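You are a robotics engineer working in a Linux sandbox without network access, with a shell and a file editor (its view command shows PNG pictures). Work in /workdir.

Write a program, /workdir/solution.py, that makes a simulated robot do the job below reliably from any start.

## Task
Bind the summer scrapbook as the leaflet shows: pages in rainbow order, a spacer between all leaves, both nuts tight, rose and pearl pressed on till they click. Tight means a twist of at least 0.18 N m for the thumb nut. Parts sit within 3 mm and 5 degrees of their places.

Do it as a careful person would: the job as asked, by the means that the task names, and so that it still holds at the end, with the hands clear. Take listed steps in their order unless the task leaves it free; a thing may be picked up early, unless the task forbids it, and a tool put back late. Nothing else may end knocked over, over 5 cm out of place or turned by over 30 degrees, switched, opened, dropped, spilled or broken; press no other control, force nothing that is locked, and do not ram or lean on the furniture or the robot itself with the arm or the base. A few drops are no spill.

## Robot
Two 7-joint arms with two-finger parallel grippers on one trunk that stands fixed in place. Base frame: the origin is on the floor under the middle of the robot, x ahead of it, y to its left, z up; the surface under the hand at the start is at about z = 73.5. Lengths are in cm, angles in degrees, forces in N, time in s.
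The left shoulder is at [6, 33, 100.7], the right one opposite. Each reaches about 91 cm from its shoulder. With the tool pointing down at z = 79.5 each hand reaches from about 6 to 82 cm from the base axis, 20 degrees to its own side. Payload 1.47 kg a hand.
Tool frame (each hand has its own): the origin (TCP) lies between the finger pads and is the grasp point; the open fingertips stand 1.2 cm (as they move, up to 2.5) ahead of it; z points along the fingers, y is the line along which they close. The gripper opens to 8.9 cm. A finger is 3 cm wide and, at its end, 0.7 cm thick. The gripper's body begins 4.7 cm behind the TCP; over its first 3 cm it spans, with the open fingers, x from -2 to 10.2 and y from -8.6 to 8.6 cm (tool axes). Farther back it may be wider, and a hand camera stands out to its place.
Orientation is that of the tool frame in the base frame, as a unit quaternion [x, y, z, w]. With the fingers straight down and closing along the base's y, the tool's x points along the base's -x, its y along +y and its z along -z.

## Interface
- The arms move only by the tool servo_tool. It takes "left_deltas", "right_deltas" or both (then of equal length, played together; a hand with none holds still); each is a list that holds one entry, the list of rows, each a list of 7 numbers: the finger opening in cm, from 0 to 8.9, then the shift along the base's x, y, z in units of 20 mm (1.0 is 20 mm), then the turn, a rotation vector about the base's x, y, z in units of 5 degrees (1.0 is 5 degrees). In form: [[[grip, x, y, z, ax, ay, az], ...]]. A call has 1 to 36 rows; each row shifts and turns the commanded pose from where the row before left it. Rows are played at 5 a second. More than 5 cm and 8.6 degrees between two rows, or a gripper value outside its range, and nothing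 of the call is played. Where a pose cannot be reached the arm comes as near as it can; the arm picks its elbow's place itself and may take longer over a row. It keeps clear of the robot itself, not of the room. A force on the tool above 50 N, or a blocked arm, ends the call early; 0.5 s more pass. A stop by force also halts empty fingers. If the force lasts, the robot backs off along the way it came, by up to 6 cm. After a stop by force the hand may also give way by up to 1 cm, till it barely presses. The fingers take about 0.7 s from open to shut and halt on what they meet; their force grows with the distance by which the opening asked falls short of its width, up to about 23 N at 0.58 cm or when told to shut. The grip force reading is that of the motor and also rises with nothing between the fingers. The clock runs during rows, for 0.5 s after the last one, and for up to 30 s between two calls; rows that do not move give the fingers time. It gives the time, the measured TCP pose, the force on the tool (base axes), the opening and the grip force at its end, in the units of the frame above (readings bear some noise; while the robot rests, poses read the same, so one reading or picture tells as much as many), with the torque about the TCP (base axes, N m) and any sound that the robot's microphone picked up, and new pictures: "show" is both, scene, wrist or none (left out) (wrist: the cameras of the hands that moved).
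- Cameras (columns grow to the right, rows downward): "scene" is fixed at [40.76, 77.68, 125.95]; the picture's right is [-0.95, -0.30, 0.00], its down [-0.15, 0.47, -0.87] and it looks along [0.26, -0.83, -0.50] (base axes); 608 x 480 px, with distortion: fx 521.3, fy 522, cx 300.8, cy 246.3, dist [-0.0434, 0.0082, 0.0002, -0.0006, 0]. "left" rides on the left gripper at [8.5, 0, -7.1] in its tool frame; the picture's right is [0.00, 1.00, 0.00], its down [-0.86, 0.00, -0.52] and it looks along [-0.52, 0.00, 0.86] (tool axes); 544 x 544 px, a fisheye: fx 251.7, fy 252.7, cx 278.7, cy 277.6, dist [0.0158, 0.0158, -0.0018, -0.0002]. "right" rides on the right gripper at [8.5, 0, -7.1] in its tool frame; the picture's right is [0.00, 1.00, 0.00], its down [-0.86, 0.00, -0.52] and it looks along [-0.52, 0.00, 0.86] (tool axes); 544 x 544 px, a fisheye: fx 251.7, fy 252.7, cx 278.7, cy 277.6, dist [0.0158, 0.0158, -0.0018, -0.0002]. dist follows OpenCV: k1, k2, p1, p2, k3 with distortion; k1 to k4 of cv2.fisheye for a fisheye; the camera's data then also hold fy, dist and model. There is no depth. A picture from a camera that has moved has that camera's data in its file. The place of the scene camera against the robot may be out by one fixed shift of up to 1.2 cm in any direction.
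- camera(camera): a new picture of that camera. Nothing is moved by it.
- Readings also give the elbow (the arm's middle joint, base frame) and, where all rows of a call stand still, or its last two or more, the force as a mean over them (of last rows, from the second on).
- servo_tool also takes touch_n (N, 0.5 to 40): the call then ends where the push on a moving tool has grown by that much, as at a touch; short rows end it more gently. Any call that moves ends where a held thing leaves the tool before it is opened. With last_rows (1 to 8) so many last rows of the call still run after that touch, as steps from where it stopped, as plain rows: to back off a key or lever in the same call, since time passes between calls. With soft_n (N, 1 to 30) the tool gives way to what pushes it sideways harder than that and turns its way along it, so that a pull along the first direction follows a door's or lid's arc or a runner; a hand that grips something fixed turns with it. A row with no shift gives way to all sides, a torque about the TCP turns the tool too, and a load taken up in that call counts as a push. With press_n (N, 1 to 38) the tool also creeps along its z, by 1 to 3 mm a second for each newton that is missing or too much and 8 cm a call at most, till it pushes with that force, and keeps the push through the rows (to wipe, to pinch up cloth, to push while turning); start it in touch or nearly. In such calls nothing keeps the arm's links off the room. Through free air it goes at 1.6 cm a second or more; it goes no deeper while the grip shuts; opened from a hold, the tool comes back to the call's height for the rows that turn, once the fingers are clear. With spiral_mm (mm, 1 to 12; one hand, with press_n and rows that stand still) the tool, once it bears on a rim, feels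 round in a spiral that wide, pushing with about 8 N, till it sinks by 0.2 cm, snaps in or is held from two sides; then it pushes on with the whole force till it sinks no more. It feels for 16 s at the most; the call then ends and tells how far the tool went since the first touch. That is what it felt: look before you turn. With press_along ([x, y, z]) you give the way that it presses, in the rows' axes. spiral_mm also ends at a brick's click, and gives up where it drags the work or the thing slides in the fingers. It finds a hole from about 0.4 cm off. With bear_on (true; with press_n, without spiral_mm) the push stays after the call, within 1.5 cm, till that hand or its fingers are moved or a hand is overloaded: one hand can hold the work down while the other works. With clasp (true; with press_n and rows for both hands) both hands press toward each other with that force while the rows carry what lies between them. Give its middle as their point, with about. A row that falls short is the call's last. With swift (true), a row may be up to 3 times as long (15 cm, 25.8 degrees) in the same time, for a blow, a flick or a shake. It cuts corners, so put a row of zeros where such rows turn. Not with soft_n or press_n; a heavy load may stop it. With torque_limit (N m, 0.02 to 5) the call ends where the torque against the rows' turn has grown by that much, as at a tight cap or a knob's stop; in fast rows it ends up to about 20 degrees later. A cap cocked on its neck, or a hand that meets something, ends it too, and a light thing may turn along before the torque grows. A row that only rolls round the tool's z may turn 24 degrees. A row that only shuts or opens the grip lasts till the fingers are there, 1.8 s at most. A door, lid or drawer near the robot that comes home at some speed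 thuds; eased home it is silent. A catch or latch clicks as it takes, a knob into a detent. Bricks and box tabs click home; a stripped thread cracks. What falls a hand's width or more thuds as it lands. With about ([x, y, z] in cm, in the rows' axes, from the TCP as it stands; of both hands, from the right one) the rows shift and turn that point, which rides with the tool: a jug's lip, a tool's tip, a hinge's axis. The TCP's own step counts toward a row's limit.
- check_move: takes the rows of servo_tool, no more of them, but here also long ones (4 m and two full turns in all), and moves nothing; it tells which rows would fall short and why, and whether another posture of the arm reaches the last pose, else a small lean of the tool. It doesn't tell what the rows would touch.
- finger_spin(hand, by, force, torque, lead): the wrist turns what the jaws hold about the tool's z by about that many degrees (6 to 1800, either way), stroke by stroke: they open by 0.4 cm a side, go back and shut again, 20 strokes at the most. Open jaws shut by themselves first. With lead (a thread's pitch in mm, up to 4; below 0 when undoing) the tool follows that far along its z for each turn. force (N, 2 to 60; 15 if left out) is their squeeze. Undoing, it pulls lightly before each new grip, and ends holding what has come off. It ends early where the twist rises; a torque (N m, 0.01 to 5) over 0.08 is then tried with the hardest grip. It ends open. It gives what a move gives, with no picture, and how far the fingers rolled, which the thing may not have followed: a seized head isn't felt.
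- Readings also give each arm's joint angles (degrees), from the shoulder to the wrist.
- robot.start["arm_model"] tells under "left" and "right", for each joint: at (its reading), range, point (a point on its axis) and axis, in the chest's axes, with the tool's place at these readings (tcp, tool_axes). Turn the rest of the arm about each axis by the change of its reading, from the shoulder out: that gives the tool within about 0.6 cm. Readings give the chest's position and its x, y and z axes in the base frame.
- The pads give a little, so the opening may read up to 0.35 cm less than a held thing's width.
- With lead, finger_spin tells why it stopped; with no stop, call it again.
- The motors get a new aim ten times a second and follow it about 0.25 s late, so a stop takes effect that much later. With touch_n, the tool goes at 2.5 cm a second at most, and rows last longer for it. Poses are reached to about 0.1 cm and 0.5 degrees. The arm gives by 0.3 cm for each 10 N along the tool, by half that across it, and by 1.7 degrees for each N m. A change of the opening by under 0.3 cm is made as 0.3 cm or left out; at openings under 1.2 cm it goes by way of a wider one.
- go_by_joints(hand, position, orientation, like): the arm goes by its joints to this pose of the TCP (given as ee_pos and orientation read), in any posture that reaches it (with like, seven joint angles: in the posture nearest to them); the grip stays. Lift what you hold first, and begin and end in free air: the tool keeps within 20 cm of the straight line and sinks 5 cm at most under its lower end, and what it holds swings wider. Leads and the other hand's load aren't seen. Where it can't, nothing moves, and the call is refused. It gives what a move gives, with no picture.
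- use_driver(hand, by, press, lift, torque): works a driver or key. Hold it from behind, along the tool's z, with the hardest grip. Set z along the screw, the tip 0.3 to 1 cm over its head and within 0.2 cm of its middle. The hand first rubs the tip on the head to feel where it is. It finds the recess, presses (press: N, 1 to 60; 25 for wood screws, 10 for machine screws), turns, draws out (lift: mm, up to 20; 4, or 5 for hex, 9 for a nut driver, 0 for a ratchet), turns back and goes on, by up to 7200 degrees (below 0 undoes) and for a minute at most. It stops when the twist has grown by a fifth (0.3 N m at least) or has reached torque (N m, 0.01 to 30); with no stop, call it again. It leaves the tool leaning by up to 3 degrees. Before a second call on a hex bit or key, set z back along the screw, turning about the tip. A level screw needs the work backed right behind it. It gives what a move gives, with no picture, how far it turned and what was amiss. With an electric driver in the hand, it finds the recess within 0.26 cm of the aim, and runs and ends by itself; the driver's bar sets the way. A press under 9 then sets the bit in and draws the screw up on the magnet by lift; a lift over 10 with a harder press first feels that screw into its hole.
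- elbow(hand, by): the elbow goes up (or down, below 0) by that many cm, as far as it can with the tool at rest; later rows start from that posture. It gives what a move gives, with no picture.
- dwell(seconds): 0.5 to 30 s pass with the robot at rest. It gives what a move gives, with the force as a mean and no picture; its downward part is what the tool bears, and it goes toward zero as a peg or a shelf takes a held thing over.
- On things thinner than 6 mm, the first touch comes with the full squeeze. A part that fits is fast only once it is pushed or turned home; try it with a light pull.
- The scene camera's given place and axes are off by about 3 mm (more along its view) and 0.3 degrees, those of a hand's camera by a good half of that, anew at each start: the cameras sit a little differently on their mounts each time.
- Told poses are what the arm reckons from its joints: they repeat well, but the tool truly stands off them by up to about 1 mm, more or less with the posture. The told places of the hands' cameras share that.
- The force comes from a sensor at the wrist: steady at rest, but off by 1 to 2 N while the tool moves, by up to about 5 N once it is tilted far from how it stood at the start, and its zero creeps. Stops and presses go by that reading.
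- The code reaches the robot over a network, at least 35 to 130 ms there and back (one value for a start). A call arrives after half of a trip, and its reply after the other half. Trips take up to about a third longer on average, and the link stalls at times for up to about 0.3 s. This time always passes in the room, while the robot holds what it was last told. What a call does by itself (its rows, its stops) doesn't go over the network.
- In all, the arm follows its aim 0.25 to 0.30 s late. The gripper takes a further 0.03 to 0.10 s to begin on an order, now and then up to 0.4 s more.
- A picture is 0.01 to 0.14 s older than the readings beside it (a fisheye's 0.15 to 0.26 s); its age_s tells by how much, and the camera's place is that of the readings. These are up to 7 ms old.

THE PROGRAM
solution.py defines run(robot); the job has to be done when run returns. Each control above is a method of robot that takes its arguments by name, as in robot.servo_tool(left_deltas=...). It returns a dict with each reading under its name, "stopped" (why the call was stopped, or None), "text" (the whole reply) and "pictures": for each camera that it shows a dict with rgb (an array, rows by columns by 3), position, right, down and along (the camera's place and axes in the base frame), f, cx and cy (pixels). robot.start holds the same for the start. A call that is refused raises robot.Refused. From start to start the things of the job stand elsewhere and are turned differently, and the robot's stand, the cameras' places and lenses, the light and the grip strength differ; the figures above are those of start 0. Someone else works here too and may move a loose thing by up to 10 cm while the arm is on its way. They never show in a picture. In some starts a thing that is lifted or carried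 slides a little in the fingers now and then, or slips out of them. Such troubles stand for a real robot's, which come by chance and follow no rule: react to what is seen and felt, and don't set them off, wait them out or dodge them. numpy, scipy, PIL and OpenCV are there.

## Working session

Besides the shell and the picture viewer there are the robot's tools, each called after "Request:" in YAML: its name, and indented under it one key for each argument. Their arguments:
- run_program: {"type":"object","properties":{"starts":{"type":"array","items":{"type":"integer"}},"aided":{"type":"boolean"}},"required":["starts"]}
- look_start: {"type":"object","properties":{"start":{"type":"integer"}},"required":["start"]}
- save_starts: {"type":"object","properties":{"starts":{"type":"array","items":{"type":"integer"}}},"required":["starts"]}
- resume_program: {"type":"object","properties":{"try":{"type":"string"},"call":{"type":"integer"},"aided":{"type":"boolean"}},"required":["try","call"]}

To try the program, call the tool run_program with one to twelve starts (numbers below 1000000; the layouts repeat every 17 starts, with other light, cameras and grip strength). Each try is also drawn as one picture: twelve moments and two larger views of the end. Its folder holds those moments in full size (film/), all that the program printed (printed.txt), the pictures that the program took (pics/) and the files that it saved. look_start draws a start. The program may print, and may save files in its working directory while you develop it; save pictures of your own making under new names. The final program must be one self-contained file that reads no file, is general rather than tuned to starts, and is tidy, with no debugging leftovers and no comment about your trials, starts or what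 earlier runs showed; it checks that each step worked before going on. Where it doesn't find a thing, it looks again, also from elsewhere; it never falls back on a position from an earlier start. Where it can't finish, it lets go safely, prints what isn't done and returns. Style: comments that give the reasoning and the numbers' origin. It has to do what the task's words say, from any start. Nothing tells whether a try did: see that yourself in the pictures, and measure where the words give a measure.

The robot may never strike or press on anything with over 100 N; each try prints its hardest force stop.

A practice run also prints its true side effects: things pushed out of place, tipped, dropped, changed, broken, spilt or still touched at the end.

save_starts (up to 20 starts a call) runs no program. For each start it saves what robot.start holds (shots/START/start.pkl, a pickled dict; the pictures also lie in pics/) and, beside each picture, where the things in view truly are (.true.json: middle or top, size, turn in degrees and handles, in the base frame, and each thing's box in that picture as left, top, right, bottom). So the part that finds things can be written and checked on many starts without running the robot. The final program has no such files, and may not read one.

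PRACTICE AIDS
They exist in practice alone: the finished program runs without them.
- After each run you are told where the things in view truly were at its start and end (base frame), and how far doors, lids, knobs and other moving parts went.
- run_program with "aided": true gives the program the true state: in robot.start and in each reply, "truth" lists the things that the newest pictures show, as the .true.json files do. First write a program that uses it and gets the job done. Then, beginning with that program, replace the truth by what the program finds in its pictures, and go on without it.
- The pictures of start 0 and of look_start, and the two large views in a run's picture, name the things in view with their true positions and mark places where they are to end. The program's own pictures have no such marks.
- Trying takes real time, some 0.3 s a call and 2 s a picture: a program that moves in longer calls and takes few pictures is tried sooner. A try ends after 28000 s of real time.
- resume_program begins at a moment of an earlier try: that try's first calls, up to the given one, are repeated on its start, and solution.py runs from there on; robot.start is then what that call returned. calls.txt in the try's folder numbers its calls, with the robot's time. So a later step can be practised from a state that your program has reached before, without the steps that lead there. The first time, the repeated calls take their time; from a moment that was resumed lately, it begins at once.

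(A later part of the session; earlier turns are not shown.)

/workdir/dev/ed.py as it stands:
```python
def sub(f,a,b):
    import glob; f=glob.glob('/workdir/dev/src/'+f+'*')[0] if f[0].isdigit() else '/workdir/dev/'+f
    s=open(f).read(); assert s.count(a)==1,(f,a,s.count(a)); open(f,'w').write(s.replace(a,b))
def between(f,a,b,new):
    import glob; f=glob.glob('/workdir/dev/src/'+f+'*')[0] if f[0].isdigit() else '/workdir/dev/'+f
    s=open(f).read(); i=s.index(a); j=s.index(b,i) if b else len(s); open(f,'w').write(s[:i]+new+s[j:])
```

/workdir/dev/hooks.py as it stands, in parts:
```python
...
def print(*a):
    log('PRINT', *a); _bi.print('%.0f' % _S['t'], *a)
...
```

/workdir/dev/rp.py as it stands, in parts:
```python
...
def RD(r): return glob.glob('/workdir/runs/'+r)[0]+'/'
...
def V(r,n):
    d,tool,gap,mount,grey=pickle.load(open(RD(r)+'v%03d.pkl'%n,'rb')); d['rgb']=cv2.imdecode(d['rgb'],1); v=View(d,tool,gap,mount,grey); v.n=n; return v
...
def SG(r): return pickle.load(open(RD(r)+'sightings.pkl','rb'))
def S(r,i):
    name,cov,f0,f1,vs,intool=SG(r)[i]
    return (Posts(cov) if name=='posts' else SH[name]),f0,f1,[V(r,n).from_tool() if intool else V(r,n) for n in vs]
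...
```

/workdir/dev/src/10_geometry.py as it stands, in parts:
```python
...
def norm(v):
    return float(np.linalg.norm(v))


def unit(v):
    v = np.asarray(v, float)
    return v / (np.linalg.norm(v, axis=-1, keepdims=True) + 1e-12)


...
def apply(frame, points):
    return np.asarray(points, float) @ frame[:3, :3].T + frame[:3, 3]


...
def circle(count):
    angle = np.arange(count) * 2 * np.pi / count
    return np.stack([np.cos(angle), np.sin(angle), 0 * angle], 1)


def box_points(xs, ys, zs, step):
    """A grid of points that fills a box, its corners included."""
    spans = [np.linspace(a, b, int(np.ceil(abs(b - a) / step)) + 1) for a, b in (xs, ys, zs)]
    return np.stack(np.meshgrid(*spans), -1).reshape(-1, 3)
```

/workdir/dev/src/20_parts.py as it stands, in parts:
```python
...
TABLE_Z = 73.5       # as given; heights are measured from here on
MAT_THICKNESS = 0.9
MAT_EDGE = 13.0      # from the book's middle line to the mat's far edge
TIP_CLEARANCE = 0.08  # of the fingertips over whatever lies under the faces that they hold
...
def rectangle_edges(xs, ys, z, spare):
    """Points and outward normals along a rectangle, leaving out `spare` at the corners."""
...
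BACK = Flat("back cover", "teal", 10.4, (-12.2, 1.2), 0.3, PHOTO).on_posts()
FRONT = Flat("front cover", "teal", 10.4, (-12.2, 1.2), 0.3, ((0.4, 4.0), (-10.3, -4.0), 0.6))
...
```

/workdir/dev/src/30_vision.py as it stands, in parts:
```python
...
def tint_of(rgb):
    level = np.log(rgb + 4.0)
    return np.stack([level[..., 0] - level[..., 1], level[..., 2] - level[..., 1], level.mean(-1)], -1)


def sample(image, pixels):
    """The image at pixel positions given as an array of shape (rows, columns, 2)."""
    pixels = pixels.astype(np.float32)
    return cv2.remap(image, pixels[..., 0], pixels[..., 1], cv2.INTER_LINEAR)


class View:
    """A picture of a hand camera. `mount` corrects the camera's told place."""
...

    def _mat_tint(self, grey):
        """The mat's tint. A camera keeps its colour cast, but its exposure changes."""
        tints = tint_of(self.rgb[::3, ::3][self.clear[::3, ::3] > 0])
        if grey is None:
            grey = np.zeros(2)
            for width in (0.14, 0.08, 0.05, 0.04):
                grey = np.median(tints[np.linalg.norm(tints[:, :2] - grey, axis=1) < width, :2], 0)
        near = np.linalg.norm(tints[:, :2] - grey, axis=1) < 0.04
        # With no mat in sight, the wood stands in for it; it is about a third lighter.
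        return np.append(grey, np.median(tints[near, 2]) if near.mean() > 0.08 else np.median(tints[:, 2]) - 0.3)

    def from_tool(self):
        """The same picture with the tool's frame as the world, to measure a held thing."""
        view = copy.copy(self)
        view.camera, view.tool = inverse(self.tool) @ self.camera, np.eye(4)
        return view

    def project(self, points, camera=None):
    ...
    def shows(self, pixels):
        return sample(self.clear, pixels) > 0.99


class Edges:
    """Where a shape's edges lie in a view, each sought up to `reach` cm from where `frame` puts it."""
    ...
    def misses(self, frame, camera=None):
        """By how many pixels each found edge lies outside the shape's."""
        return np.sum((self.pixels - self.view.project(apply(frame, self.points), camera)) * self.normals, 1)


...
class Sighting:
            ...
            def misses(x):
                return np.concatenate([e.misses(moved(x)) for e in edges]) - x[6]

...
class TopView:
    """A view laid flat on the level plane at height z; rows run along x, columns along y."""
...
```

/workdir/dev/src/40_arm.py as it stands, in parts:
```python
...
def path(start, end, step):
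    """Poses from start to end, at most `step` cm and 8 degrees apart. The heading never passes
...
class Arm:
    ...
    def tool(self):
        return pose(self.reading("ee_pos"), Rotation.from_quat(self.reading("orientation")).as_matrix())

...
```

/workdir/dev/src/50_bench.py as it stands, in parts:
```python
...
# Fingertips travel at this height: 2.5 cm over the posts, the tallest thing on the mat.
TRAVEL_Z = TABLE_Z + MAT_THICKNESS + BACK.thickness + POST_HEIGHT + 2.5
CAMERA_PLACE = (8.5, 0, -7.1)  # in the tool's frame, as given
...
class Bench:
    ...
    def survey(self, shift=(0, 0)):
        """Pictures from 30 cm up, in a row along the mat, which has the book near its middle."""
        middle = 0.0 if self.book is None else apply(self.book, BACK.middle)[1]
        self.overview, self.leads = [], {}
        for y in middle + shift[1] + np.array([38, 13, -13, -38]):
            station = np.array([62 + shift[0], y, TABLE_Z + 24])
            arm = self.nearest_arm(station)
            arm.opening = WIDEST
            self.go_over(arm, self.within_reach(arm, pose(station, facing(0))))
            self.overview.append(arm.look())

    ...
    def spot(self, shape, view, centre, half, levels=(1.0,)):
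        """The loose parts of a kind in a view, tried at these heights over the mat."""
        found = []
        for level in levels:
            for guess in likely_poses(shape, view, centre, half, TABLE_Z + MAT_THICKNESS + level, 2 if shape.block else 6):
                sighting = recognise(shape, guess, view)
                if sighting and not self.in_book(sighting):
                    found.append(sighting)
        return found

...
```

```bash
cd /workdir/dev; cat src/60_hold.py src/70_bind.py src/85_run.py
```

```text
# ---------------------------------------------------------------------------
# Holding a part: which arm takes it, and how.
# ---------------------------------------------------------------------------

PLAY = 1.1  # the jaws open this much wider than a part; the strips lie only 2 cm apart


def awkwardness(bench, arm, tool, gap):
    """What a pose of the tool costs, counted like degrees of lean; infinite where it cannot be had."""
    spare = min(arm.spare_reach(tool), arm.spare_reach(raised(tool)))
    if spare < 0.35 or arm.wrist_turn(tool) > 150 or abs(yaw_of(tool)) > 168:
        return np.inf
    # Near full stretch the arm grows clumsy.
    cost = 4 * max(0.0, 1.2 - spare) + arm.wrist_turn(tool) / 60
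    in_book = inverse(bench.book) @ tool
    book = np.vstack([box_points(BACK.xs, BACK.ys, (bench.height - 0.1,) * 2, 1.0)]
                     + [box_points((x, x), (0, 0), (0, POST_HEIGHT), 0.7) for x in (-3.3, -2.7, 2.7, 3.3)])
    book = apply(inverse(in_book), book)
    for box in np.array(gripper_boxes(gap)[1:] + WRIST_BOXES):
        cost += 30 * ((book > box[:, 0]) & (book < box[:, 1])).all(1).any()
    # The leaflet stands 2 cm or more behind the mat and leans back by 30 degrees.
    wrist = apply(in_book, np.vstack([box_points(*box, 20) for box in WRIST_BOXES]))
    return cost + 8 * max(0.0, (wrist[:, 0] - MAT_EDGE - 2 - 0.5 * wrist[:, 2]).max())


def clutter(view, tool, width, on_mat):
    """How much of the ground under the open fingers is not what the part itself stands on."""
    tip = finger_reach(width)
    soles = np.vstack([box_points((-1.7, 1.7), (side * (width / 2 + 0.4), side * (width / 2 + 1.6)), (tip, tip), 0.4)
                       for side in (-1, 1)])
    return np.mean(is_mat(view.tints(view.project(apply(tool, soles))[:, None])) != on_mat)


class Hold:
    """A way to hold a part: `held` is the part's pose in the tool's frame. `goal` is where this
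    hold can put it, or None if the part has to be set down and taken again."""

    def __init__(self, arm, shape, spot, heading, width, lean, slide):
        self.arm, self.shape, self.width, self.lean, self.goal = arm, shape, width, lean, None
        axes = facing(heading, lean)
        tips = spot + slide * facing(heading)[:, 0] + UP * FINGER_HALF_WIDTH * abs(np.sin(np.radians(lean)))
        self.held = inverse(pose(tips - finger_reach(width) * axes[:, 2], axes))
        # Held along its length, a leaf's block best resists a push at the holes.
        self.cost = abs(lean) + 2 * abs(slide) + (8 if shape.block and heading % 180 else 0)

    @property
    def firm(self):
        """The jaws are asked to shut 0.8 cm past the part's width, and the pads give by 0.35 at most."""
        return abs(self.arm.gap - self.width) < 0.45

    def tool_for(self, frame):
        return frame @ inverse(self.held)


def choose_hold(bench, sighting, goals, view=None):
    """The cheapest hold. The tool leans only where the arm is too short for an upright one."""
    shape, holds = sighting.shape, []
    for arm, way, slide in itertools.product(bench.arms, shape.holds, (0, -0.7, 0.7)):
        for lean in range(-27, 28, 3):
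            hold = Hold(arm, shape, *way, lean, slide)
            if arm.spare_reach(hold.tool_for(sighting.frame)) > 0:
                holds.append(hold)
    best = None
    for hold in sorted(holds, key=lambda h: h.cost):
        if best and hold.cost >= best.cost:
            break
        tool = hold.tool_for(sighting.frame)
        hold.cost += awkwardness(bench, hold.arm, tool, hold.width + PLAY)
        if view and isinstance(shape, Round):
            hold.cost += 40 * clutter(view, tool, hold.width, sighting.frame[2, 3] > TABLE_Z + MAT_THICKNESS / 2)
        if hold.cost >= (best.cost if best else np.inf):
            continue
        costs = [awkwardness(bench, hold.arm, hold.tool_for(goal), hold.width + PLAY) for goal in goals]
        if min(costs) < 40 and not (hold.lean and isinstance(shape, Round)):
            hold.goal = goals[np.argmin(costs)]
        hold.cost += 40 if hold.goal is None else min(costs)
        if best is None or hold.cost < best.cost:
            best = hold
    if best is None:
        raise Setback(f"the {shape.name} lies out of reach")
    return best


def at_rest(frame):
    """A tilt of under 3 degrees is within the error of the fit, and is taken for level."""
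    return levelled(frame) if tilt_of(frame) < 3 else frame


def pick_up(bench, shape, goals):
    """Takes a loose part of this kind and lifts it to travelling height."""
    lead = bench.lead(shape)
    bench.leads[shape].remove(lead)
    sighting, view = bench.inspect(choose_hold(bench, lead, goals).arm, lead)
    sighting.frame = at_rest(sighting.frame)
    hold = choose_hold(bench, sighting, goals, view)
    arm, tool = hold.arm, hold.tool_for(sighting.frame)
    clear = (np.ptp(shape.zs) + 0.6) * UP
    arm.opening = min(hold.width + PLAY, WIDEST)
    bench.go_over(arm, raised(tool))
    if arm.feel(shifted(tool, clear), step=0.5):
        raise Setback(f"something is in the way over the {shape.name}")

    # A last look from just over the part, which somebody may have moved meanwhile.
    last = arm.look()
    check = recognise(shape, sighting.frame, last)
    if check is None or norm(check.middle - sighting.middle) > 0.8:
        bench.leads[shape].insert(0, sighting)
        raise Setback(f"the {shape.name} has moved")
    hold.source = at_rest(Sighting(shape, sighting.frame, [view, last], shape.spreads, 0.4).frame)
    tool = hold.tool_for(hold.source)
    arm.follow(arm.way([shifted(tool, clear), tool], 0.15), touch_n=3)
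    if arm.tool[2, 3] > tool[2, 3] + 0.4:
        raise Setback(f"the fingers do not get down beside the {shape.name}")
    bench.hold = hold
    arm.grip(hold.width - 0.8)
    if not hold.firm:
        raise Setback(f"the fingers missed the {shape.name}")
    hold.held = inverse(arm.tool) @ hold.source
    arm.move(shifted(arm.aim, 0.5 * UP), shifted(arm.aim, 2 * UP), raised(hold.tool_for(levelled(hold.source))))


def remeasure(hold, view):
    """Follows a part that has slid between the pads. They keep it square to their closing line."""
    if not hold.firm:
        raise Setback(f"the {hold.shape.name} slipped out of the fingers")
    best = None
    # Mostly it has not moved; a wider search has to fit clearly better to be believed.
    for reach, swing in ((0.25, 0.2), (0.6, 5), (1.2, 15)):
        sighting = Sighting(hold.shape, hold.held, [view.from_tool()], (reach, 0.2, reach, 0.3, swing, 0.3), reach)
        if best is None or sighting.support > best.support + 0.04:
            best = sighting
    if best.support < 0.6:
        raise Setback(f"the {hold.shape.name} does not show in the fingers")
    hold.held = best.frame


def release(bench):
    hold, bench.hold = bench.hold, None
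    hold.arm.grip(hold.width + PLAY)
    hold.arm.move(shifted(hold.arm.aim, UP), raised(hold.arm.aim))


def set_down(bench, frame):
    """Lowers the held part at `frame` until it touches, and lets go."""
    arm, tool = bench.hold.arm, bench.hold.tool_for(frame)
    bench.go_over(arm, raised(tool), step=3)
    if not arm.feel(shifted(tool, 1.2 * UP), step=0.4):
        arm.feel(shifted(tool, -2 * UP))
    release(bench)


def let_go(bench):
    """After a setback: what the hand still holds goes back to where it came from."""
    hold = bench.hold
    if hold and hold.firm:
        with contextlib.suppress(Setback):
            set_down(bench, hold.source)
    if hold:
        bench.lost(hold.shape, apply(hold.arm.tool @ hold.held, hold.shape.middle))
    if bench.hold:
        release(bench)


# ---------------------------------------------------------------------------
# Threading the flat parts onto the posts.
# ---------------------------------------------------------------------------

def look_past(bench, hold, points):
    """A picture of some points from over them, with the hand turned as it will be at the goal and
    drawn back until they show past what it holds. The arm's and the camera's errors then cancel."""
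    tool = raised(hold.tool_for(hold.goal))
    ahead = unit(tool[:3, 0] * [1, 1, 0])
    across = np.cross(UP, ahead)
    corners = apply(tool @ hold.held, box_points(hold.shape.xs, hold.shape.ys, hold.shape.zs, 20))
    eye = apply(tool, CAMERA_PLACE)
    back = min((points @ ahead).min() - (corners @ ahead).max() - 1.5, (points.mean(0) - eye) @ ahead)
    # From a little to one side the posts show their shafts, not just their ends.
    aside = (points.mean(0) - 3.5 * bench.book[:3, 1] - eye) @ across
    bench.go_over(hold.arm, bench.within_reach(hold.arm, shifted(tool, back * ahead + aside * across)), step=3)
    return hold.arm.look()


def sight_posts(bench, hold):
    """Measures the posts anew, for the book has play in its brackets, and moves the goal with them."""
    view = look_past(bench, hold, apply(bench.book, [[-POST_SPAN / 2, 0, 0], [POST_SPAN / 2, 0, 0]]))
    remeasure(hold, view)
    posts = Sighting(Posts(bench.height), bench.book, [view], (0.5, 0.5, 0.01, 0.01, 0.01, 0.5), 0.3)
    if posts.support < 0.5:
        raise Setback("the posts are not where they were")
    hold.goal = posts.frame @ inverse(bench.book) @ hold.goal
    bench.book = posts.frame


class Search:
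    """Feels for the posts. A hole clears a post's shaft by 0.6 mm, about as much as the arm and
    the camera each err. So this weighs where the posts may truly stand: shifted by x and y, and
    turned so that each is off by a third number. Every touch rules some of that out."""

    def __init__(self, hold):
        self.hold = hold
        self.errors = box_points((-0.3, 0.3), (-0.3, 0.3), (-0.09, 0.09), 0.03)
        self.belief = (1 + np.sum((self.errors / [0.1, 0.1, 0.05]) ** 2, 1)) ** -3
        self.best = np.zeros(3)

    def tool_at(self, rise):
        x, y, skew = self.best
        return self.hold.tool_for(nudged(self.hold.goal, [x, y, rise, 0, 0, np.degrees(2 * skew / POST_SPAN)]))

    def offset(self):
        return difference(self.hold.goal, self.hold.arm.tool @ self.hold.held)

    def rise(self):
        return self.offset()[2]

    def touched(self, clearance):
        x, y, _, _, _, yaw = self.offset()
        dx, dy, skew = abs(self.errors - [x, y, np.radians(yaw) * POST_SPAN / 2]).T
        self.belief *= 1 - 0.85 * np.exp(-(np.hypot(dx, dy + skew) / clearance) ** 4)
        self.best = self.errors[self.belief.argmax()]


def thread(bench):
    """Brings a flat part down over both posts and lets go of it on the stack."""
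    hold, arm = bench.hold, bench.hold.arm
    top = POST_HEIGHT - bench.height
    past_ledge = max(top - THREAD_LENGTH - 0.4, 0.05)
    for _ in range(4):
        sight_posts(bench, hold)
        search = Search(hold)
        arm.move(raised(search.tool_at(0)), search.tool_at(top + 0.8))
        remeasure(hold, arm.look())
        for _ in range(10):
            arm.move(search.tool_at(min(search.rise() + 0.25, top + 0.35)))
            if not arm.feel(search.tool_at(past_ledge)) or search.rise() < past_ledge + 0.1:
                return lower(bench, search)
            # The rounded ends of the posts let a hole in from farther off than their shafts do.
            search.touched(0.15 if search.rise() > top - THREAD_LENGTH / 2 else 0.075)
    raise Setback(f"the {hold.shape.name} does not go down the posts")


def lower(bench, search):
    arm = bench.hold.arm
    for _ in range(3):
        if search.rise() > 0.6:
            arm.feel(search.tool_at(0.4), step=0.3)
    arm.feel(search.tool_at(-0.05))
    release(bench)


def is_seated(bench, shape):
    """Whether such a part lies flat on top of the stack, with its holes round the posts."""
    seat = shifted(bench.book, (bench.height + shape.thickness) * UP)
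    middle = apply(seat, shape.middle)
    sighting = recognise(shape.on_posts(), seat, bench.look_down(bench.arm_for(middle), middle))
    return (sighting is not None and apart(sighting.frame, seat) < 0.3
            and abs(difference(seat, sighting.frame)[2]) < 0.7 and tilt_of(sighting.frame) < 5)


def bind(bench, shape):
    for _ in range(6):
        seat = shifted(bench.book, (bench.height + shape.thickness) * UP)
        try:
            pick_up(bench, shape, [seat] if shape.block else [seat, seat @ pose(axes=turn(180 * UP))])
            thread(bench)
        except Setback as setback:
            print(setback)
            let_go(bench)
        if is_seated(bench, shape):
            bench.height += shape.thickness
            return
        print("not seated", shape.name)
    raise Setback(f"the {shape.name} is not in the book")


def run(robot):
    bench = Bench(robot)
    try:
        bench.get_ready()
        for shape in LAYERS:
            bind(bench, shape)
    except Setback as setback:
        print("Not done:", setback)
```

```bash
cd /workdir/dev; cat hooks.py rp.py ed.py build.sh lg.sh; ls /workdir /workdir/runs
```

```text
# ======================= DEV HOOKS (not part of the final file) =======================
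import pickle as _pk, time as _time, sys as _sys, builtins as _bi
np.set_printoptions(precision=2, suppress=True, linewidth=200)
_LOG = open('log.txt', 'w', buffering=1)
_S = dict(calls=0, pics=0, t=0.0, views=[], bench=None, quiet=0)
def log(*a): _bi.print('%6.1f' % _S['t'], *a, file=_LOG)
def print(*a):
    log('PRINT', *a); _bi.print('%.0f' % _S['t'], *a)
def _f(fr): return '%s rv%s yaw %.1f' % (fr[:3, 3], np.round(turn_between(UP * np.sign(fr[2, 2]), fr[:3, 2])[:2], 1), yaw_of(fr))
def _who(n=2):
    f = _sys._getframe(n); names = []
    while f and len(names) < 2:
        if f.f_code.co_name not in ('follow', 'call', 'w', '<listcomp>', '<genexpr>'): names.append(f.f_code.co_name)
        f = f.f_back
    return '<'.join(names)
class _Robot:
    def __init__(s, r): s._r = r; s.start = r.start; s.Refused = r.Refused
    def __getattr__(s, name):
        def w(**k):
            _S['calls'] += 1
            r = getattr(s._r, name)(**k)
            if name in ('camera', 'check_move'): return r
            _S['t'] = r['t']; side = k.get('hand') or ('left' if 'left_deltas' in k else 'right')
            fr = pose(r[side + '_ee_pos'], Rotation.from_quat(r[side + '_orientation']).as_matrix())
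            ex = {a: v for a, v in r.items() if not a.startswith(('left', 'right', 'chest', 'stopped')) and a not in ('text', 't', 'pictures', 'truth', 'arm_model')}
            arm = [a for a in _S['bench'].arms if a.side == side][0] if _S['bench'] else None
            err = 'e%s%s' % (fr[:3, 3] - arm.aim[:3, 3], np.round(turn_vector(fr[:3, :3] @ arm.aim[:3, :3].T), 1)) if arm and name == 'servo_tool' else ''
            log('#%d' % _S['calls'], side[0].upper(), _who(), '' if name == 'servo_tool' else name, _f(fr), err, 'F', r[side + '_wrist_force'], 'Tz', r[side + '_wrist_torque'][2], 'gap', r[side + '_finger_gap'], r[side + '_grip_force'],
                ('STOP ' + r['stopped'][:110]) if r['stopped'] else '', ex or '', 'OUT-OF-REACH' if 'out of reach' in r['text'] else '')
            return r
        return w
_look = Arm.look
def _look2(s):
    v = _look(s); v.n = _S['pics']; _S['pics'] += 1
    d = dict(v.lens); d['rgb'] = cv2.imencode('.png', np.asarray(d['rgb']))[1]
    _pk.dump((d, s.tool, s.gap, s.mount, s.grey), open('v%03d.pkl' % v.n, 'wb')); log('  look v%03d' % v.n, _who()); return v
Arm.look = _look2
_binit = Bench.__init__
def _binit2(s, r): _binit(s, r); _S['bench'] = s
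Bench.__init__ = _binit2
_sinit = Sighting.__init__
_SG = []
def _sinit2(s, shape, frame, views, *a, **k):
    _sinit(s, shape, frame, views, *a, **k)
    if not _S['quiet']:
        name = getattr(shape, 'name', 'posts'); intool = bool(np.allclose(views[0].tool, np.eye(4)))
        _SG.append((name, getattr(shape, 'covered', None), frame, s.frame, [v.n for v in views], intool)); _pk.dump(_SG, open('sightings.pkl', 'wb'))
        log('    fit%d' % (len(_SG) - 1), name, _who(), [v.n for v in views], _f(s.frame), 'd', s.frame[:3, 3] - frame[:3, 3], np.round(turn_vector(s.frame[:3, :3] @ frame[:3, :3].T), 1), 'sup %.2f weak %.2f vis %.2f' % (s.support, s.weakest, s.in_view),
            'paint %.2f %.2f' % tuple(paint_share(shape.paint, apply(s.frame, p), views[0]) for p in (shape.face, shape.halo)) if hasattr(shape, 'face') else '')
Sighting.__init__ = _sinit2
_spot = Bench.spot
def _spot2(s, shape, view, *a, **k):
    _S['quiet'] += 1; t = _time.process_time(); r = _spot(s, shape, view, *a, **k); _S['quiet'] -= 1
    if r: log('    spot', shape.name, view.n, ['%s %.2f' % (np.round(x.middle, 1), x.merit) for x in r], '%.1fs' % (_time.process_time() - t))
    return r
Bench.spot = _spot2
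_ch = choose_hold
def choose_hold(*a, **k):
    t = _time.process_time(); h = _ch(*a, **k)
    log('  hold', h.shape.name, h.arm.side, 'lean', h.lean, 'w', h.width, 'cost %.1f' % h.cost, 'relay' if h.goal is None else '', _f(inverse(h.held)), '%.1fs' % (_time.process_time() - t)); return h
_cm = camera_mount
def camera_mount(*a):
    m = _cm(*a); log('  mount', m[:3, 3], turn_vector(m[:3, :3])); return m
def _save(bench, tag):
    log('STATE', tag, 'call', _S['calls'])
    _pk.dump(dict(book=bench.book, height=bench.height, arms=[(a.mount, a.grey, a.parked, a.opening, a.aim) for a in bench.arms]), open('state_%s.pkl' % tag, 'wb'))
def _restore(robot, f):
    d = _pk.load(open(f, 'rb')) if isinstance(f, str) else f
    if 'arm_model' not in robot.start: robot.start['arm_model'] = {'left': {'point': [[6, 33, 0]]}, 'right': {'point': [[6, -33, 0]]}}
    b = Bench(robot); b.book, b.height = d['book'], d['height']
    for a, x in zip(b.arms, d['arms']): a.mount, a.grey, a.parked, a.opening, a.aim = x
    return b
_bind = bind
def bind(bench, shape):
    log('=====', shape.name); _bind(bench, shape)
    if shape is BAR:
        for a in bench.arms: bench.send_home(a)
        _save(bench, 'bar')
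_run = run
def run(robot): _run(_Robot(robot)); log('END')
import glob,time,sys,pickle,functools
for f in sorted(glob.glob('/workdir/dev/src/*.py')): exec(compile(open(f).read(),f,'exec'))
import vw
np.set_printoptions(precision=2,suppress=True,linewidth=170)
SH={s.name:s for s in PAGES+[BACK,FRONT,SPACER,BAR,NUT,ROSE,PEARL,PEG]}
def RD(r): return glob.glob('/workdir/runs/'+r)[0]+'/'
@functools.lru_cache(40)
def V(r,n):
    d,tool,gap,mount,grey=pickle.load(open(RD(r)+'v%03d.pkl'%n,'rb')); d['rgb']=cv2.imdecode(d['rgb'],1); v=View(d,tool,gap,mount,grey); v.n=n; return v
@functools.lru_cache(40)
def SG(r): return pickle.load(open(RD(r)+'sightings.pkl','rb'))
def S(r,i):
    name,cov,f0,f1,vs,intool=SG(r)[i]
    return (Posts(cov) if name=='posts' else SH[name]),f0,f1,[V(r,n).from_tool() if intool else V(r,n) for n in vs]
def draw(view,items,size=420,margin=1.25,gain=1.2):
    P=np.vstack([view.project(apply(f,Edges(view,s,f,.05).points)) for s,f in items]); P=np.clip(P,0,543)
    c=(P.max(0)+P.min(0))/2; h=max(np.ptp(P,axis=0).max()/2*margin,20); k=size/2/h
    M=np.array([[k,0,size/2-k*c[0]],[0,k,size/2-k*c[1]]]); im=vw.bright(cv2.warpAffine(np.asarray(view.lens['rgb']),M,(size,size),flags=cv2.INTER_CUBIC),gain)
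    for shape,frame in items:
        e=Edges(view,shape,frame,0.05); m=e.misses(frame)
        for p,mm,w,sn in zip(view.project(apply(frame,e.points)),m,e.weights,e.seen):
            cv2.circle(im,tuple(np.rint(M@[*p,1]).astype(int)),1,(0,0,255) if not sn else (0,255,0) if w>0 and abs(mm)<1.3 else (255,0,0),-1)
    return im
def show(r,ids,n=3,out='a',**k):
    ims=[]
    for i in ids:
        rr,i=i if isinstance(i,tuple) else (r,i)
        sh,f0,f1,vs=S(rr,i); im=draw(vs[-1],[(sh,f1)],**k); cv2.putText(im,str(i),(5,18),0,.6,(255,255,0)); ims.append(im)
    vw.save('/workdir/tmp/%s.png'%out,vw.tile(ims,n))
def pics(r,ns,n=2,out='a'): vw.save('/workdir/tmp/%s.png'%out,vw.tile([np.asarray(V(r,i).lens['rgb']) for i in ns],n))
def found(view,shape,frame,reach,size=640):
    e=Edges(view,shape,frame,reach); P=np.clip(view.project(apply(frame,e.points)),0,543)
    c=(P.max(0)+P.min(0))/2; h=max(np.ptp(P,axis=0).max()/2*1.2,25); k=size/2/h
    M=np.array([[k,0,size/2-k*c[0]],[0,k,size/2-k*c[1]]]); im=vw.bright(cv2.warpAffine(np.asarray(view.lens['rgb']),M,(size,size),flags=cv2.INTER_CUBIC),1.2)
    for p,w in zip(e.pixels,e.weights):
        if w>0: cv2.circle(im,tuple(np.rint(M@[*p,1]).astype(int)),1,(0,255,0),-1)
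    return im
def sub(f,a,b):
    import glob; f=glob.glob('/workdir/dev/src/'+f+'*')[0] if f[0].isdigit() else '/workdir/dev/'+f
    s=open(f).read(); assert s.count(a)==1,(f,a,s.count(a)); open(f,'w').write(s.replace(a,b))
def between(f,a,b,new):
    import glob; f=glob.glob('/workdir/dev/src/'+f+'*')[0] if f[0].isdigit() else '/workdir/dev/'+f
    s=open(f).read(); i=s.index(a); j=s.index(b,i) if b else len(s); open(f,'w').write(s[:i]+new+s[j:])
#!/bin/bash
# build.sh [pure | extra files...]
cd /workdir
if [ "$1" = pure ]; then cat dev/src/*.py > solution.py; else cat dev/src/*.py dev/hooks.py "$@" > solution.py; fi
python -m py_compile solution.py && rm -rf __pycache__ && wc -l solution.py
#!/bin/bash
# lg.sh run from_t to_t [grep]
awk -v a=$2 -v b=$3 '$1>=a && $1<=b' /workdir/runs/$1/log.txt | grep -v "look v\|send_home" | grep -E "${4:-.}" | sed -E 's/STOP stopped in row [0-9]+ \([a-z]+ hand\): the (.{14}).*/STOP \1/; s/ e\[[^]]*\]\[[^]]*\]//; s/ +/ /g; s/\[ /[/g' | cut -c1-${W:-175}
/workdir:
dev
pics
runs
shots
solution.py
start0
tmp

/workdir/runs:
002_start5
003_start1
004_start1
005_start1
006_start1
007_start1
008_start1
009_start1
010_start1
011_start0
011_start11
011_start14
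011_start3
011_start6
012_start1
012_start10
013_start17
013_start18
013_start22
013_start23
013_start31
013_start33
```

```bash
cd /workdir; cat dev/vw.py; tail -5 runs/013_start23/calls.txt; tail -8 runs/013_start23/log.txt | cut -c1-200; ls runs/013_start23 | grep -v '^v[0-9]'
```

```text
import pickle, cv2, numpy as np
def load(f): return pickle.load(open(f,'rb'))
def project(c,P):
    P=np.asarray(P,float); d=P-np.asarray(c['position'])
    x=d@np.asarray(c['right']); y=d@np.asarray(c['down']); z=d@np.asarray(c['along'])
    k=c['dist']
    if c['model']=='fisheye':
        r=np.hypot(x,y)+1e-9; t=np.arctan2(r,z); t2=t*t
        s=t*(1+t2*(k[0]+t2*(k[1]+t2*(k[2]+t2*k[3]))))/r
        return np.stack([c['cx']+c['f']*x*s,c['cy']+c['fy']*y*s],-1)
    x=x/z;y=y/z;r2=x*x+y*y; s=1+k[0]*r2+k[1]*r2*r2
    return np.stack([c['cx']+c['f']*(x*s+2*k[2]*x*y+k[3]*(r2+2*x*x)),c['cy']+c['fy']*(y*s+k[2]*(r2+2*y*y)+2*k[3]*x*y)],-1)
def ortho(c,cx,cy,z,hx,hy,res=30):
    # picture: up = +x, left = +y
    xs=cx+hx-(np.arange(int(2*hx*res))+.5)/res; ys=cy+hy-(np.arange(int(2*hy*res))+.5)/res
    X,Y=np.meshgrid(xs,ys,indexing='ij'); uv=project(c,np.stack([X,Y,X*0+z],-1)).astype(np.float32)
    return cv2.remap(c['rgb'],uv[...,0],uv[...,1],cv2.INTER_CUBIC)
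def grid(im,cx,cy,hx,hy,res=30):
    im=im.copy()
    for x in range(int(np.ceil(cx-hx)),int(cx+hx)+1):
        v=int((cx+hx-x)*res); cv2.line(im,(0,v),(6,v),(255,255,0)); cv2.putText(im,str(x),(8,v+4),0,.35,(255,255,0))
    for y in range(int(np.ceil(cy-hy)),int(cy+hy)+1):
        u=int((cy+hy-y)*res); cv2.line(im,(u,0),(u,6),(255,255,0)); cv2.putText(im,str(y),(u-8,18),0,.35,(255,255,0))
    return im
def save(f,im): cv2.imwrite(f,np.ascontiguousarray(im[:,:,::-1]))
def tile(ims,n):
    h=max(i.shape[0] for i in ims); w=max(i.shape[1] for i in ims)
    ims=[np.pad(i,((0,h-i.shape[0]),(0,w-i.shape[1]),(0,0))) for i in ims]
    while len(ims)%n: ims.append(ims[0]*0)
    return np.vstack([np.hstack(ims[i:i+n]) for i in range(0,len(ims),n)])
def side(c,P,hw,z0,z1,res=60):
    # view on a vertical plane through P that faces the camera
    P=np.array([P[0],P[1],0.]); d=P-c['position']; d[2]=0; d/=np.linalg.norm(d); e=np.array([d[1],-d[0],0])
    s=(np.arange(int(2*hw*res))+.5)/res-hw; z=z1-(np.arange(int((z1-z0)*res))+.5)/res
    Q=P+s[None,:,None]*e+z[:,None,None]*np.array([0,0,1.]); uv=project(c,Q).astype(np.float32)
    im=cv2.remap(c['rgb'],uv[...,0],uv[...,1],cv2.INTER_CUBIC)
    for k in range(int(np.ceil(z0)),int(z1)+1):
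        v=int((z1-k)*res); cv2.line(im,(0,v),(6,v),(255,255,0)); cv2.putText(im,str(k),(8,v+4),0,.35,(255,255,0))
    return im
def bright(im,g=1.5): return np.clip(im*float(g),0,255).astype(np.uint8)
358 653.4 s servo_tool
359 655.3 s servo_tool
360 655.4 s camera
361 658.7 s servo_tool
362 659.7 s go_by_joints
 653.4 #358 R move<release  [ 64.72 -13.    86.64] rv[  0.4 -17.9] yaw 0.9 e[-0.03  0.03 -0.11][-0.1  0.1  0.2] F [-0.5, -0.4, 0.6] Tz 0.01 gap 2.74 0.1   
 655.3 #359 R move<go_over  [ 58.18 -15.68  86.73] rv[0.1 0. ] yaw 17.9 e[ 0.01  0.01 -0.02][ 0.1  0.  -0.4] F [-0.5, -0.6, 0.6] Tz 0.0 gap 8.89 0.0   
 655.3   look v091 look_down<is_seated
 655.3     fit167 binding bar recognise<is_seated [91] [ 66.28 -12.99  80.96] rv[0.  0.1] yaw 0.4 d [0.04 0.02 0.02] [ 0.   0.1 -0.1] sup 1.00 weak 1.00 vis 1.00 paint 0.68 0.01
 658.7 #361 R move<send_home  [ 39.9  -52.01  99.5 ] rv[ 0.  -0.1] yaw 0.3 e[-0.1  -0.01  0.  ][ 0.  -0.1  0.3] F [-0.6, -0.5, 0.5] Tz -0.01 gap 8.89 0.1   
 659.7 #362 R park<send_home go_by_joints [ 40.04 -52.03  99.47] rv[ 0.  -0.1] yaw 0.1  F [-0.3, -1.1, 0.7] Tz -0.02 gap 8.89 0.1   
 659.7 STATE bar call 362
 659.7 END
calls.txt
film
film.png
log.txt
pics
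printed.txt
sightings.pkl
solution.py
state_bar.pkl
```

View /workdir/start0/pics/000_scene.png

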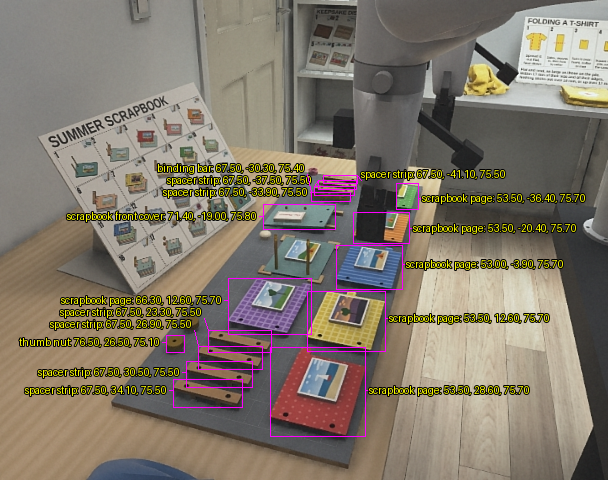

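```bash
cd /workdir/dev; cat > t8.py <<'EOF'
exec(open('rp.py').read())
import os
ims=[]
for r in sorted(glob.glob('/workdir/runs/01[23]*')):
    r=os.path.basename(r)
    for n in (1,2):
        v=V(r,n)
        top=TopView(v,v.tool[:3,3],16,74.4,0.25)
        t=(top.tints+v.grey)[top.shown]
        H,ex,ey=np.histogram2d(t[:,0],t[:,1],bins=80,range=[[-.4,.4]]*2)
        H=cv2.GaussianBlur(H,(0,0),2); out=[]
        for k in range(3):
            i,j=np.unravel_index(H.argmax(),H.shape); g=np.array([ex[i]+.005,ey[j]+.005]); near=np.linalg.norm(t[:,:2]-g,axis=1)<.04
            out.append('%s pk %.0f sh %.2f b %.2f'%(g,H[i,j],near.mean(),np.median(t[near,2]))); cv2.circle(H,(int(j),int(i)),7,0,-1)
        print(r,n,v.grey,' | '.join(out))
EOF
python t8.py
```

```text
012_start1 1 [-0.01  0.04  4.47] [-0.02  0.03] pk 222 sh 0.40 b 4.43 | [-0.27 -0.01] pk 34 sh 0.06 b 4.56 | [ 0.14 -0.19] pk 20 sh 0.04 b 4.71
012_start1 2 [-0.05  0.06  4.45] [-0.06  0.07] pk 203 sh 0.40 b 4.41 | [-0.3   0.02] pk 73 sh 0.15 b 4.45 | [ 0.09 -0.16] pk 25 sh 0.05 b 4.65
012_start10 1 [ 0.02 -0.06  4.68] [-0.01 -0.02] pk 157 sh 0.33 b 4.56 | [ 0.16 -0.24] pk 43 sh 0.10 b 4.94 | [ 0.1  -0.16] pk 27 sh 0.07 b 4.46
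012_start10 2 [-0.   -0.04  4.43] [-0.01 -0.04] pk 130 sh 0.26 b 4.34 | [-0.27 -0.09] pk 78 sh 0.16 b 4.57 | [ 0.15 -0.27] pk 43 sh 0.10 b 4.70
013_start17 1 [-0.    0.    4.56] [-0.01  0.01] pk 194 sh 0.41 b 4.50 | [-0.26 -0.04] pk 20 sh 0.04 b 4.66 | [ 0.14 -0.2 ] pk 17 sh 0.04 b 4.80
013_start17 2 [-0.02  0.04  4.21] [-0.03  0.03] pk 191 sh 0.38 b 4.15 | [-0.28 -0.02] pk 91 sh 0.18 b 4.28 | [ 0.14 -0.19] pk 23 sh 0.05 b 4.43
013_start18 1 [ 0.04 -0.03  4.55] [-0.02  0.07] pk 148 sh 0.36 b 4.26 | [-0.28  0.02] pk 26 sh 0.06 b 4.36 | [ 0.15 -0.18] pk 19 sh 0.05 b 4.54
013_start18 2 [-0.01  0.01  4.6 ] [-0.09  0.1 ] pk 177 sh 0.39 b 4.38 | [-0.33  0.05] pk 64 sh 0.14 b 4.42 | [ 0.08 -0.14] pk 19 sh 0.05 b 4.66
013_start22 1 [ 0.   -0.05  4.8 ] [-0.07  0.04] pk 211 sh 0.42 b 4.59 | [ 0.09 -0.2 ] pk 29 sh 0.06 b 4.97 | [0.12 0.33] pk 17 sh 0.04 b 4.93
013_start22 2 [ 0.02 -0.    4.59] [ 0.02 -0.01] pk 210 sh 0.39 b 4.55 | [-0.24 -0.04] pk 82 sh 0.16 b 4.69 | [ 0.18 -0.24] pk 28 sh 0.06 b 4.92
013_start23 1 [ 0.05 -0.05  4.54] [0.02 0.01] pk 219 sh 0.39 b 4.37 | [ 0.18 -0.23] pk 102 sh 0.20 b 4.74 | [ 0.27 -0.31] pk 17 sh 0.04 b 4.58
013_start23 2 [-0.01 -0.    4.5 ] [-0.01 -0.01] pk 220 sh 0.41 b 4.50 | [-0.27 -0.04] pk 42 sh 0.08 b 4.55 | [ 0.15 -0.23] pk 23 sh 0.05 b 4.72
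013_start31 1 [-0.03 -0.03  4.67] [-0.04 -0.03] pk 218 sh 0.43 b 4.63 | [ 0.12 -0.26] pk 27 sh 0.06 b 4.97 | [0.16 0.27] pk 17 sh 0.04 b 4.98
013_start31 2 [ 0.01 -0.05  4.58] [ 0.01 -0.06] pk 210 sh 0.38 b 4.55 | [-0.24 -0.11] pk 81 sh 0.16 b 4.65 | [ 0.17 -0.28] pk 27 sh 0.06 b 4.90
013_start33 1 [ 0.   -0.01  4.79] [-0.04  0.07] pk 156 sh 0.30 b 4.44 | [ 0.11 -0.18] pk 48 sh 0.10 b 4.80 | [ 0.08 -0.08] pk 29 sh 0.07 b 4.39
013_start33 2 [-0.06  0.05  4.66] [-0.06  0.04] pk 119 sh 0.25 b 4.51 | [-0.32  0.01] pk 77 sh 0.16 b 4.72 | [ 0.09 -0.18] pk 45 sh 0.10 b 4.84
```

```bash
cd /workdir/dev; python - <<'EOF'
from ed import *
between('30','    def _mat_tint','    def from_tool','''    def _mat_tint(self, grey):
        """The mat's tint. A camera keeps its colour cast from picture to picture, but not its exposure."""
        x, y, _ = self.tool[:3, 3]
        pixels = self.project(box_points((x - 16, x + 16), (y - 16, y + 16), (MAT_Z, MAT_Z), 0.25))[:, None]
        tints = tint_of(sample(self.rgb, pixels))[self.shows(pixels)]
        if grey is None:
            # The mat has the commonest tint under the hand among those that a cast can explain.
            steps = np.linspace(-0.2, 0.2, 41)
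            counts = np.histogram2d(tints[:, 0], tints[:, 1], [steps, steps])[0]
            grey = steps[list(np.unravel_index(cv2.GaussianBlur(counts, (0, 0), 2).argmax(), counts.shape))] + 0.005
        near = np.linalg.norm(tints[:, :2] - grey, axis=1) < 0.04
        # With no mat in sight, the wood stands in for it; it is about a third lighter.
        return np.append(grey, np.median(tints[near, 2]) if near.mean() > 0.05 else np.median(tints[:, 2]) - 0.3)

''')
sub('20','MAT_THICKNESS = 0.9\n','MAT_Z = TABLE_Z + 0.9\n')
sub('50','TABLE_Z + MAT_THICKNESS + BACK','MAT_Z + BACK')
sub('50','TABLE_Z + MAT_THICKNESS + level','MAT_Z + level')
sub('60','TABLE_Z + MAT_THICKNESS / 2','(TABLE_Z + MAT_Z) / 2')
sub('50','[38, 13, -13, -38]','[13, 38, -13, -38]')
sub('rp.py',"v=View(d,tool,gap,mount,grey); v.n=n; return v","""v=View(d,tool,gap,mount,grey); v.n=n
    if RD(r).split('/')[-2][:3] in ('012','013'):
        side='left' if ' L ' in LASTSIDE(r,n) else 'right'
        v=View(d,tool,gap,mount,None if n in (1,2) else V(r,1 if side=='left' else 2).grey[:2]); v.n=n
    return v
def LASTSIDE(r,n):
    L=open(RD(r)+'log.txt').read().split('look v%03d'%n)[0].splitlines()
    return [l for l in L if ' #' in l][-1][:16]""")
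EOF
cat > t9.py <<'EOF'
exec(open('rp.py').read())
import os,collections
T=collections.defaultdict(list)
for r in sorted(glob.glob('/workdir/runs/01[23]*')):
    r=os.path.basename(r)
    for i,(name,cov,f0,f1,vs,intool) in enumerate(SG(r)):
        if name=='posts' or len(vs)>1: continue
        sh,f0,f1,v=S(r,i); v=v[0]
        e=Edges(v,sh,f1,.06); ok=((e.weights>0)&(abs(e.misses(f1))<1.3)).sum()/max(e.seen.sum(),1)
        if ok<0.85: continue
        px=v.project(apply(f1,sh.face))[:,None]; t=v.tints(px)[v.shows(px)]
        if len(t)>10: T[name].append(np.median(t,0))
        if sh.block:
            p,n=rectangle_edges(*sh.block,.25); px=v.project(apply(f1,p-0.15*n))[:,None]; t=v.tints(px)[v.shows(px)]
            if len(t)>10: T['white'+('F' if sh is FRONT else '')].append(np.median(t,0))
for k,t in T.items():
    t=np.array(t); m=np.median(t,0); a=unit(m[:2]); d=t[:,:2]-m[:2]
    print(k,len(t),np.round(m,3),'along',np.percentile(d@a,[2,16,84,98]),'hue',np.percentile(d@[-a[1],a[0]],[2,16,84,98]))
EOF
python t9.py; ls ../runs/011_start0 | head -50
```

```text
L_c1.pkl
L_c2.pkl
L_c3.pkl
L_nut.pkl
L_red.pkl
L_s0.pkl
L_s1.pkl
L_sp.pkl
L_vio.pkl
L_yel.pkl
R_b0.pkl
R_b1.pkl
R_b2.pkl
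R_b3.pkl
R_blu.pkl
R_cov.pkl
R_f0.pkl
R_f1.pkl
R_gre.pkl
R_ora.pkl
R_s0.pkl
R_s1.pkl
R_sp.pkl
calls.txt
film
film.png
log.txt
pics
printed.txt
solution.pyTraceback (most recent call last):
  File "/workdir/dev/t9.py", line 6, in <module>
    for i,(name,cov,f0,f1,vs,intool) in enumerate(SG(r)):
                                                  ~~^^^
  File "<string>", line 18, in SG
FileNotFoundError: [Errno 2] No such file or directory: '/workdir/runs/013_start18/sightings.pkl'
```

```bash
cd /workdir/dev; sed -i "s/    r=os.path.basename(r)$/    if not os.path.exists(r+'\/sightings.pkl'): continue\n    r=os.path.basename(r)/" t9.py; time python t9.py
```

```text
back cover 7 [-0.25 -0.05  0.09] along [-0.01 -0.01  0.    0.  ] hue [-0.01 -0.01  0.    0.01]
white 195 [ 0.04 -0.05  0.3 ] along [-0.03 -0.02  0.01  0.02] hue [-0.03 -0.01  0.01  0.02]
spacer 293 [ 0.21 -0.24 -0.26] along [-0.06 -0.04  0.08  0.11] hue [-0.03 -0.02  0.01  0.02]
red page 57 [ 0.76 -0.05 -0.03] along [-0.04 -0.02  0.04  0.06] hue [-0.01 -0.    0.01  0.01]
orange page 58 [ 0.43 -0.5   0.1 ] along [-0.03 -0.02  0.02  0.04] hue [-0.02 -0.01  0.01  0.01]
yellow page 20 [ 0.12 -0.55  0.25] along [-0.03 -0.01  0.02  0.05] hue [-0.01 -0.    0.    0.  ]
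green page 21 [-0.34 -0.47 -0.05] along [-0.03 -0.01  0.03  0.04] hue [-0.02 -0.01  0.01  0.01]
blue page 17 [-0.24  0.3   0.02] along [-0.03 -0.01  0.01  0.01] hue [-0.01 -0.01  0.    0.01]
violet page 15 [0.2  0.31 0.08] along [-0.03 -0.02  0.    0.01] hue [-0.02 -0.01  0.    0.  ]
front cover 5 [-0.19 -0.04 -0.14] along [-0.   -0.    0.07  0.07] hue [-0.01 -0.01  0.    0.  ]
whiteF 5 [ 0.06 -0.09 -0.11] along [-0.   -0.    0.02  0.05] hue [-0.   -0.    0.06  0.09]
binding bar 9 [ 0.15 -0.66 -0.12] along [-0.12 -0.12  0.01  0.15] hue [-0.06 -0.02  0.02  0.03]
real	0m7.394s
user	0m7.412s
sys	0m0.172s
```

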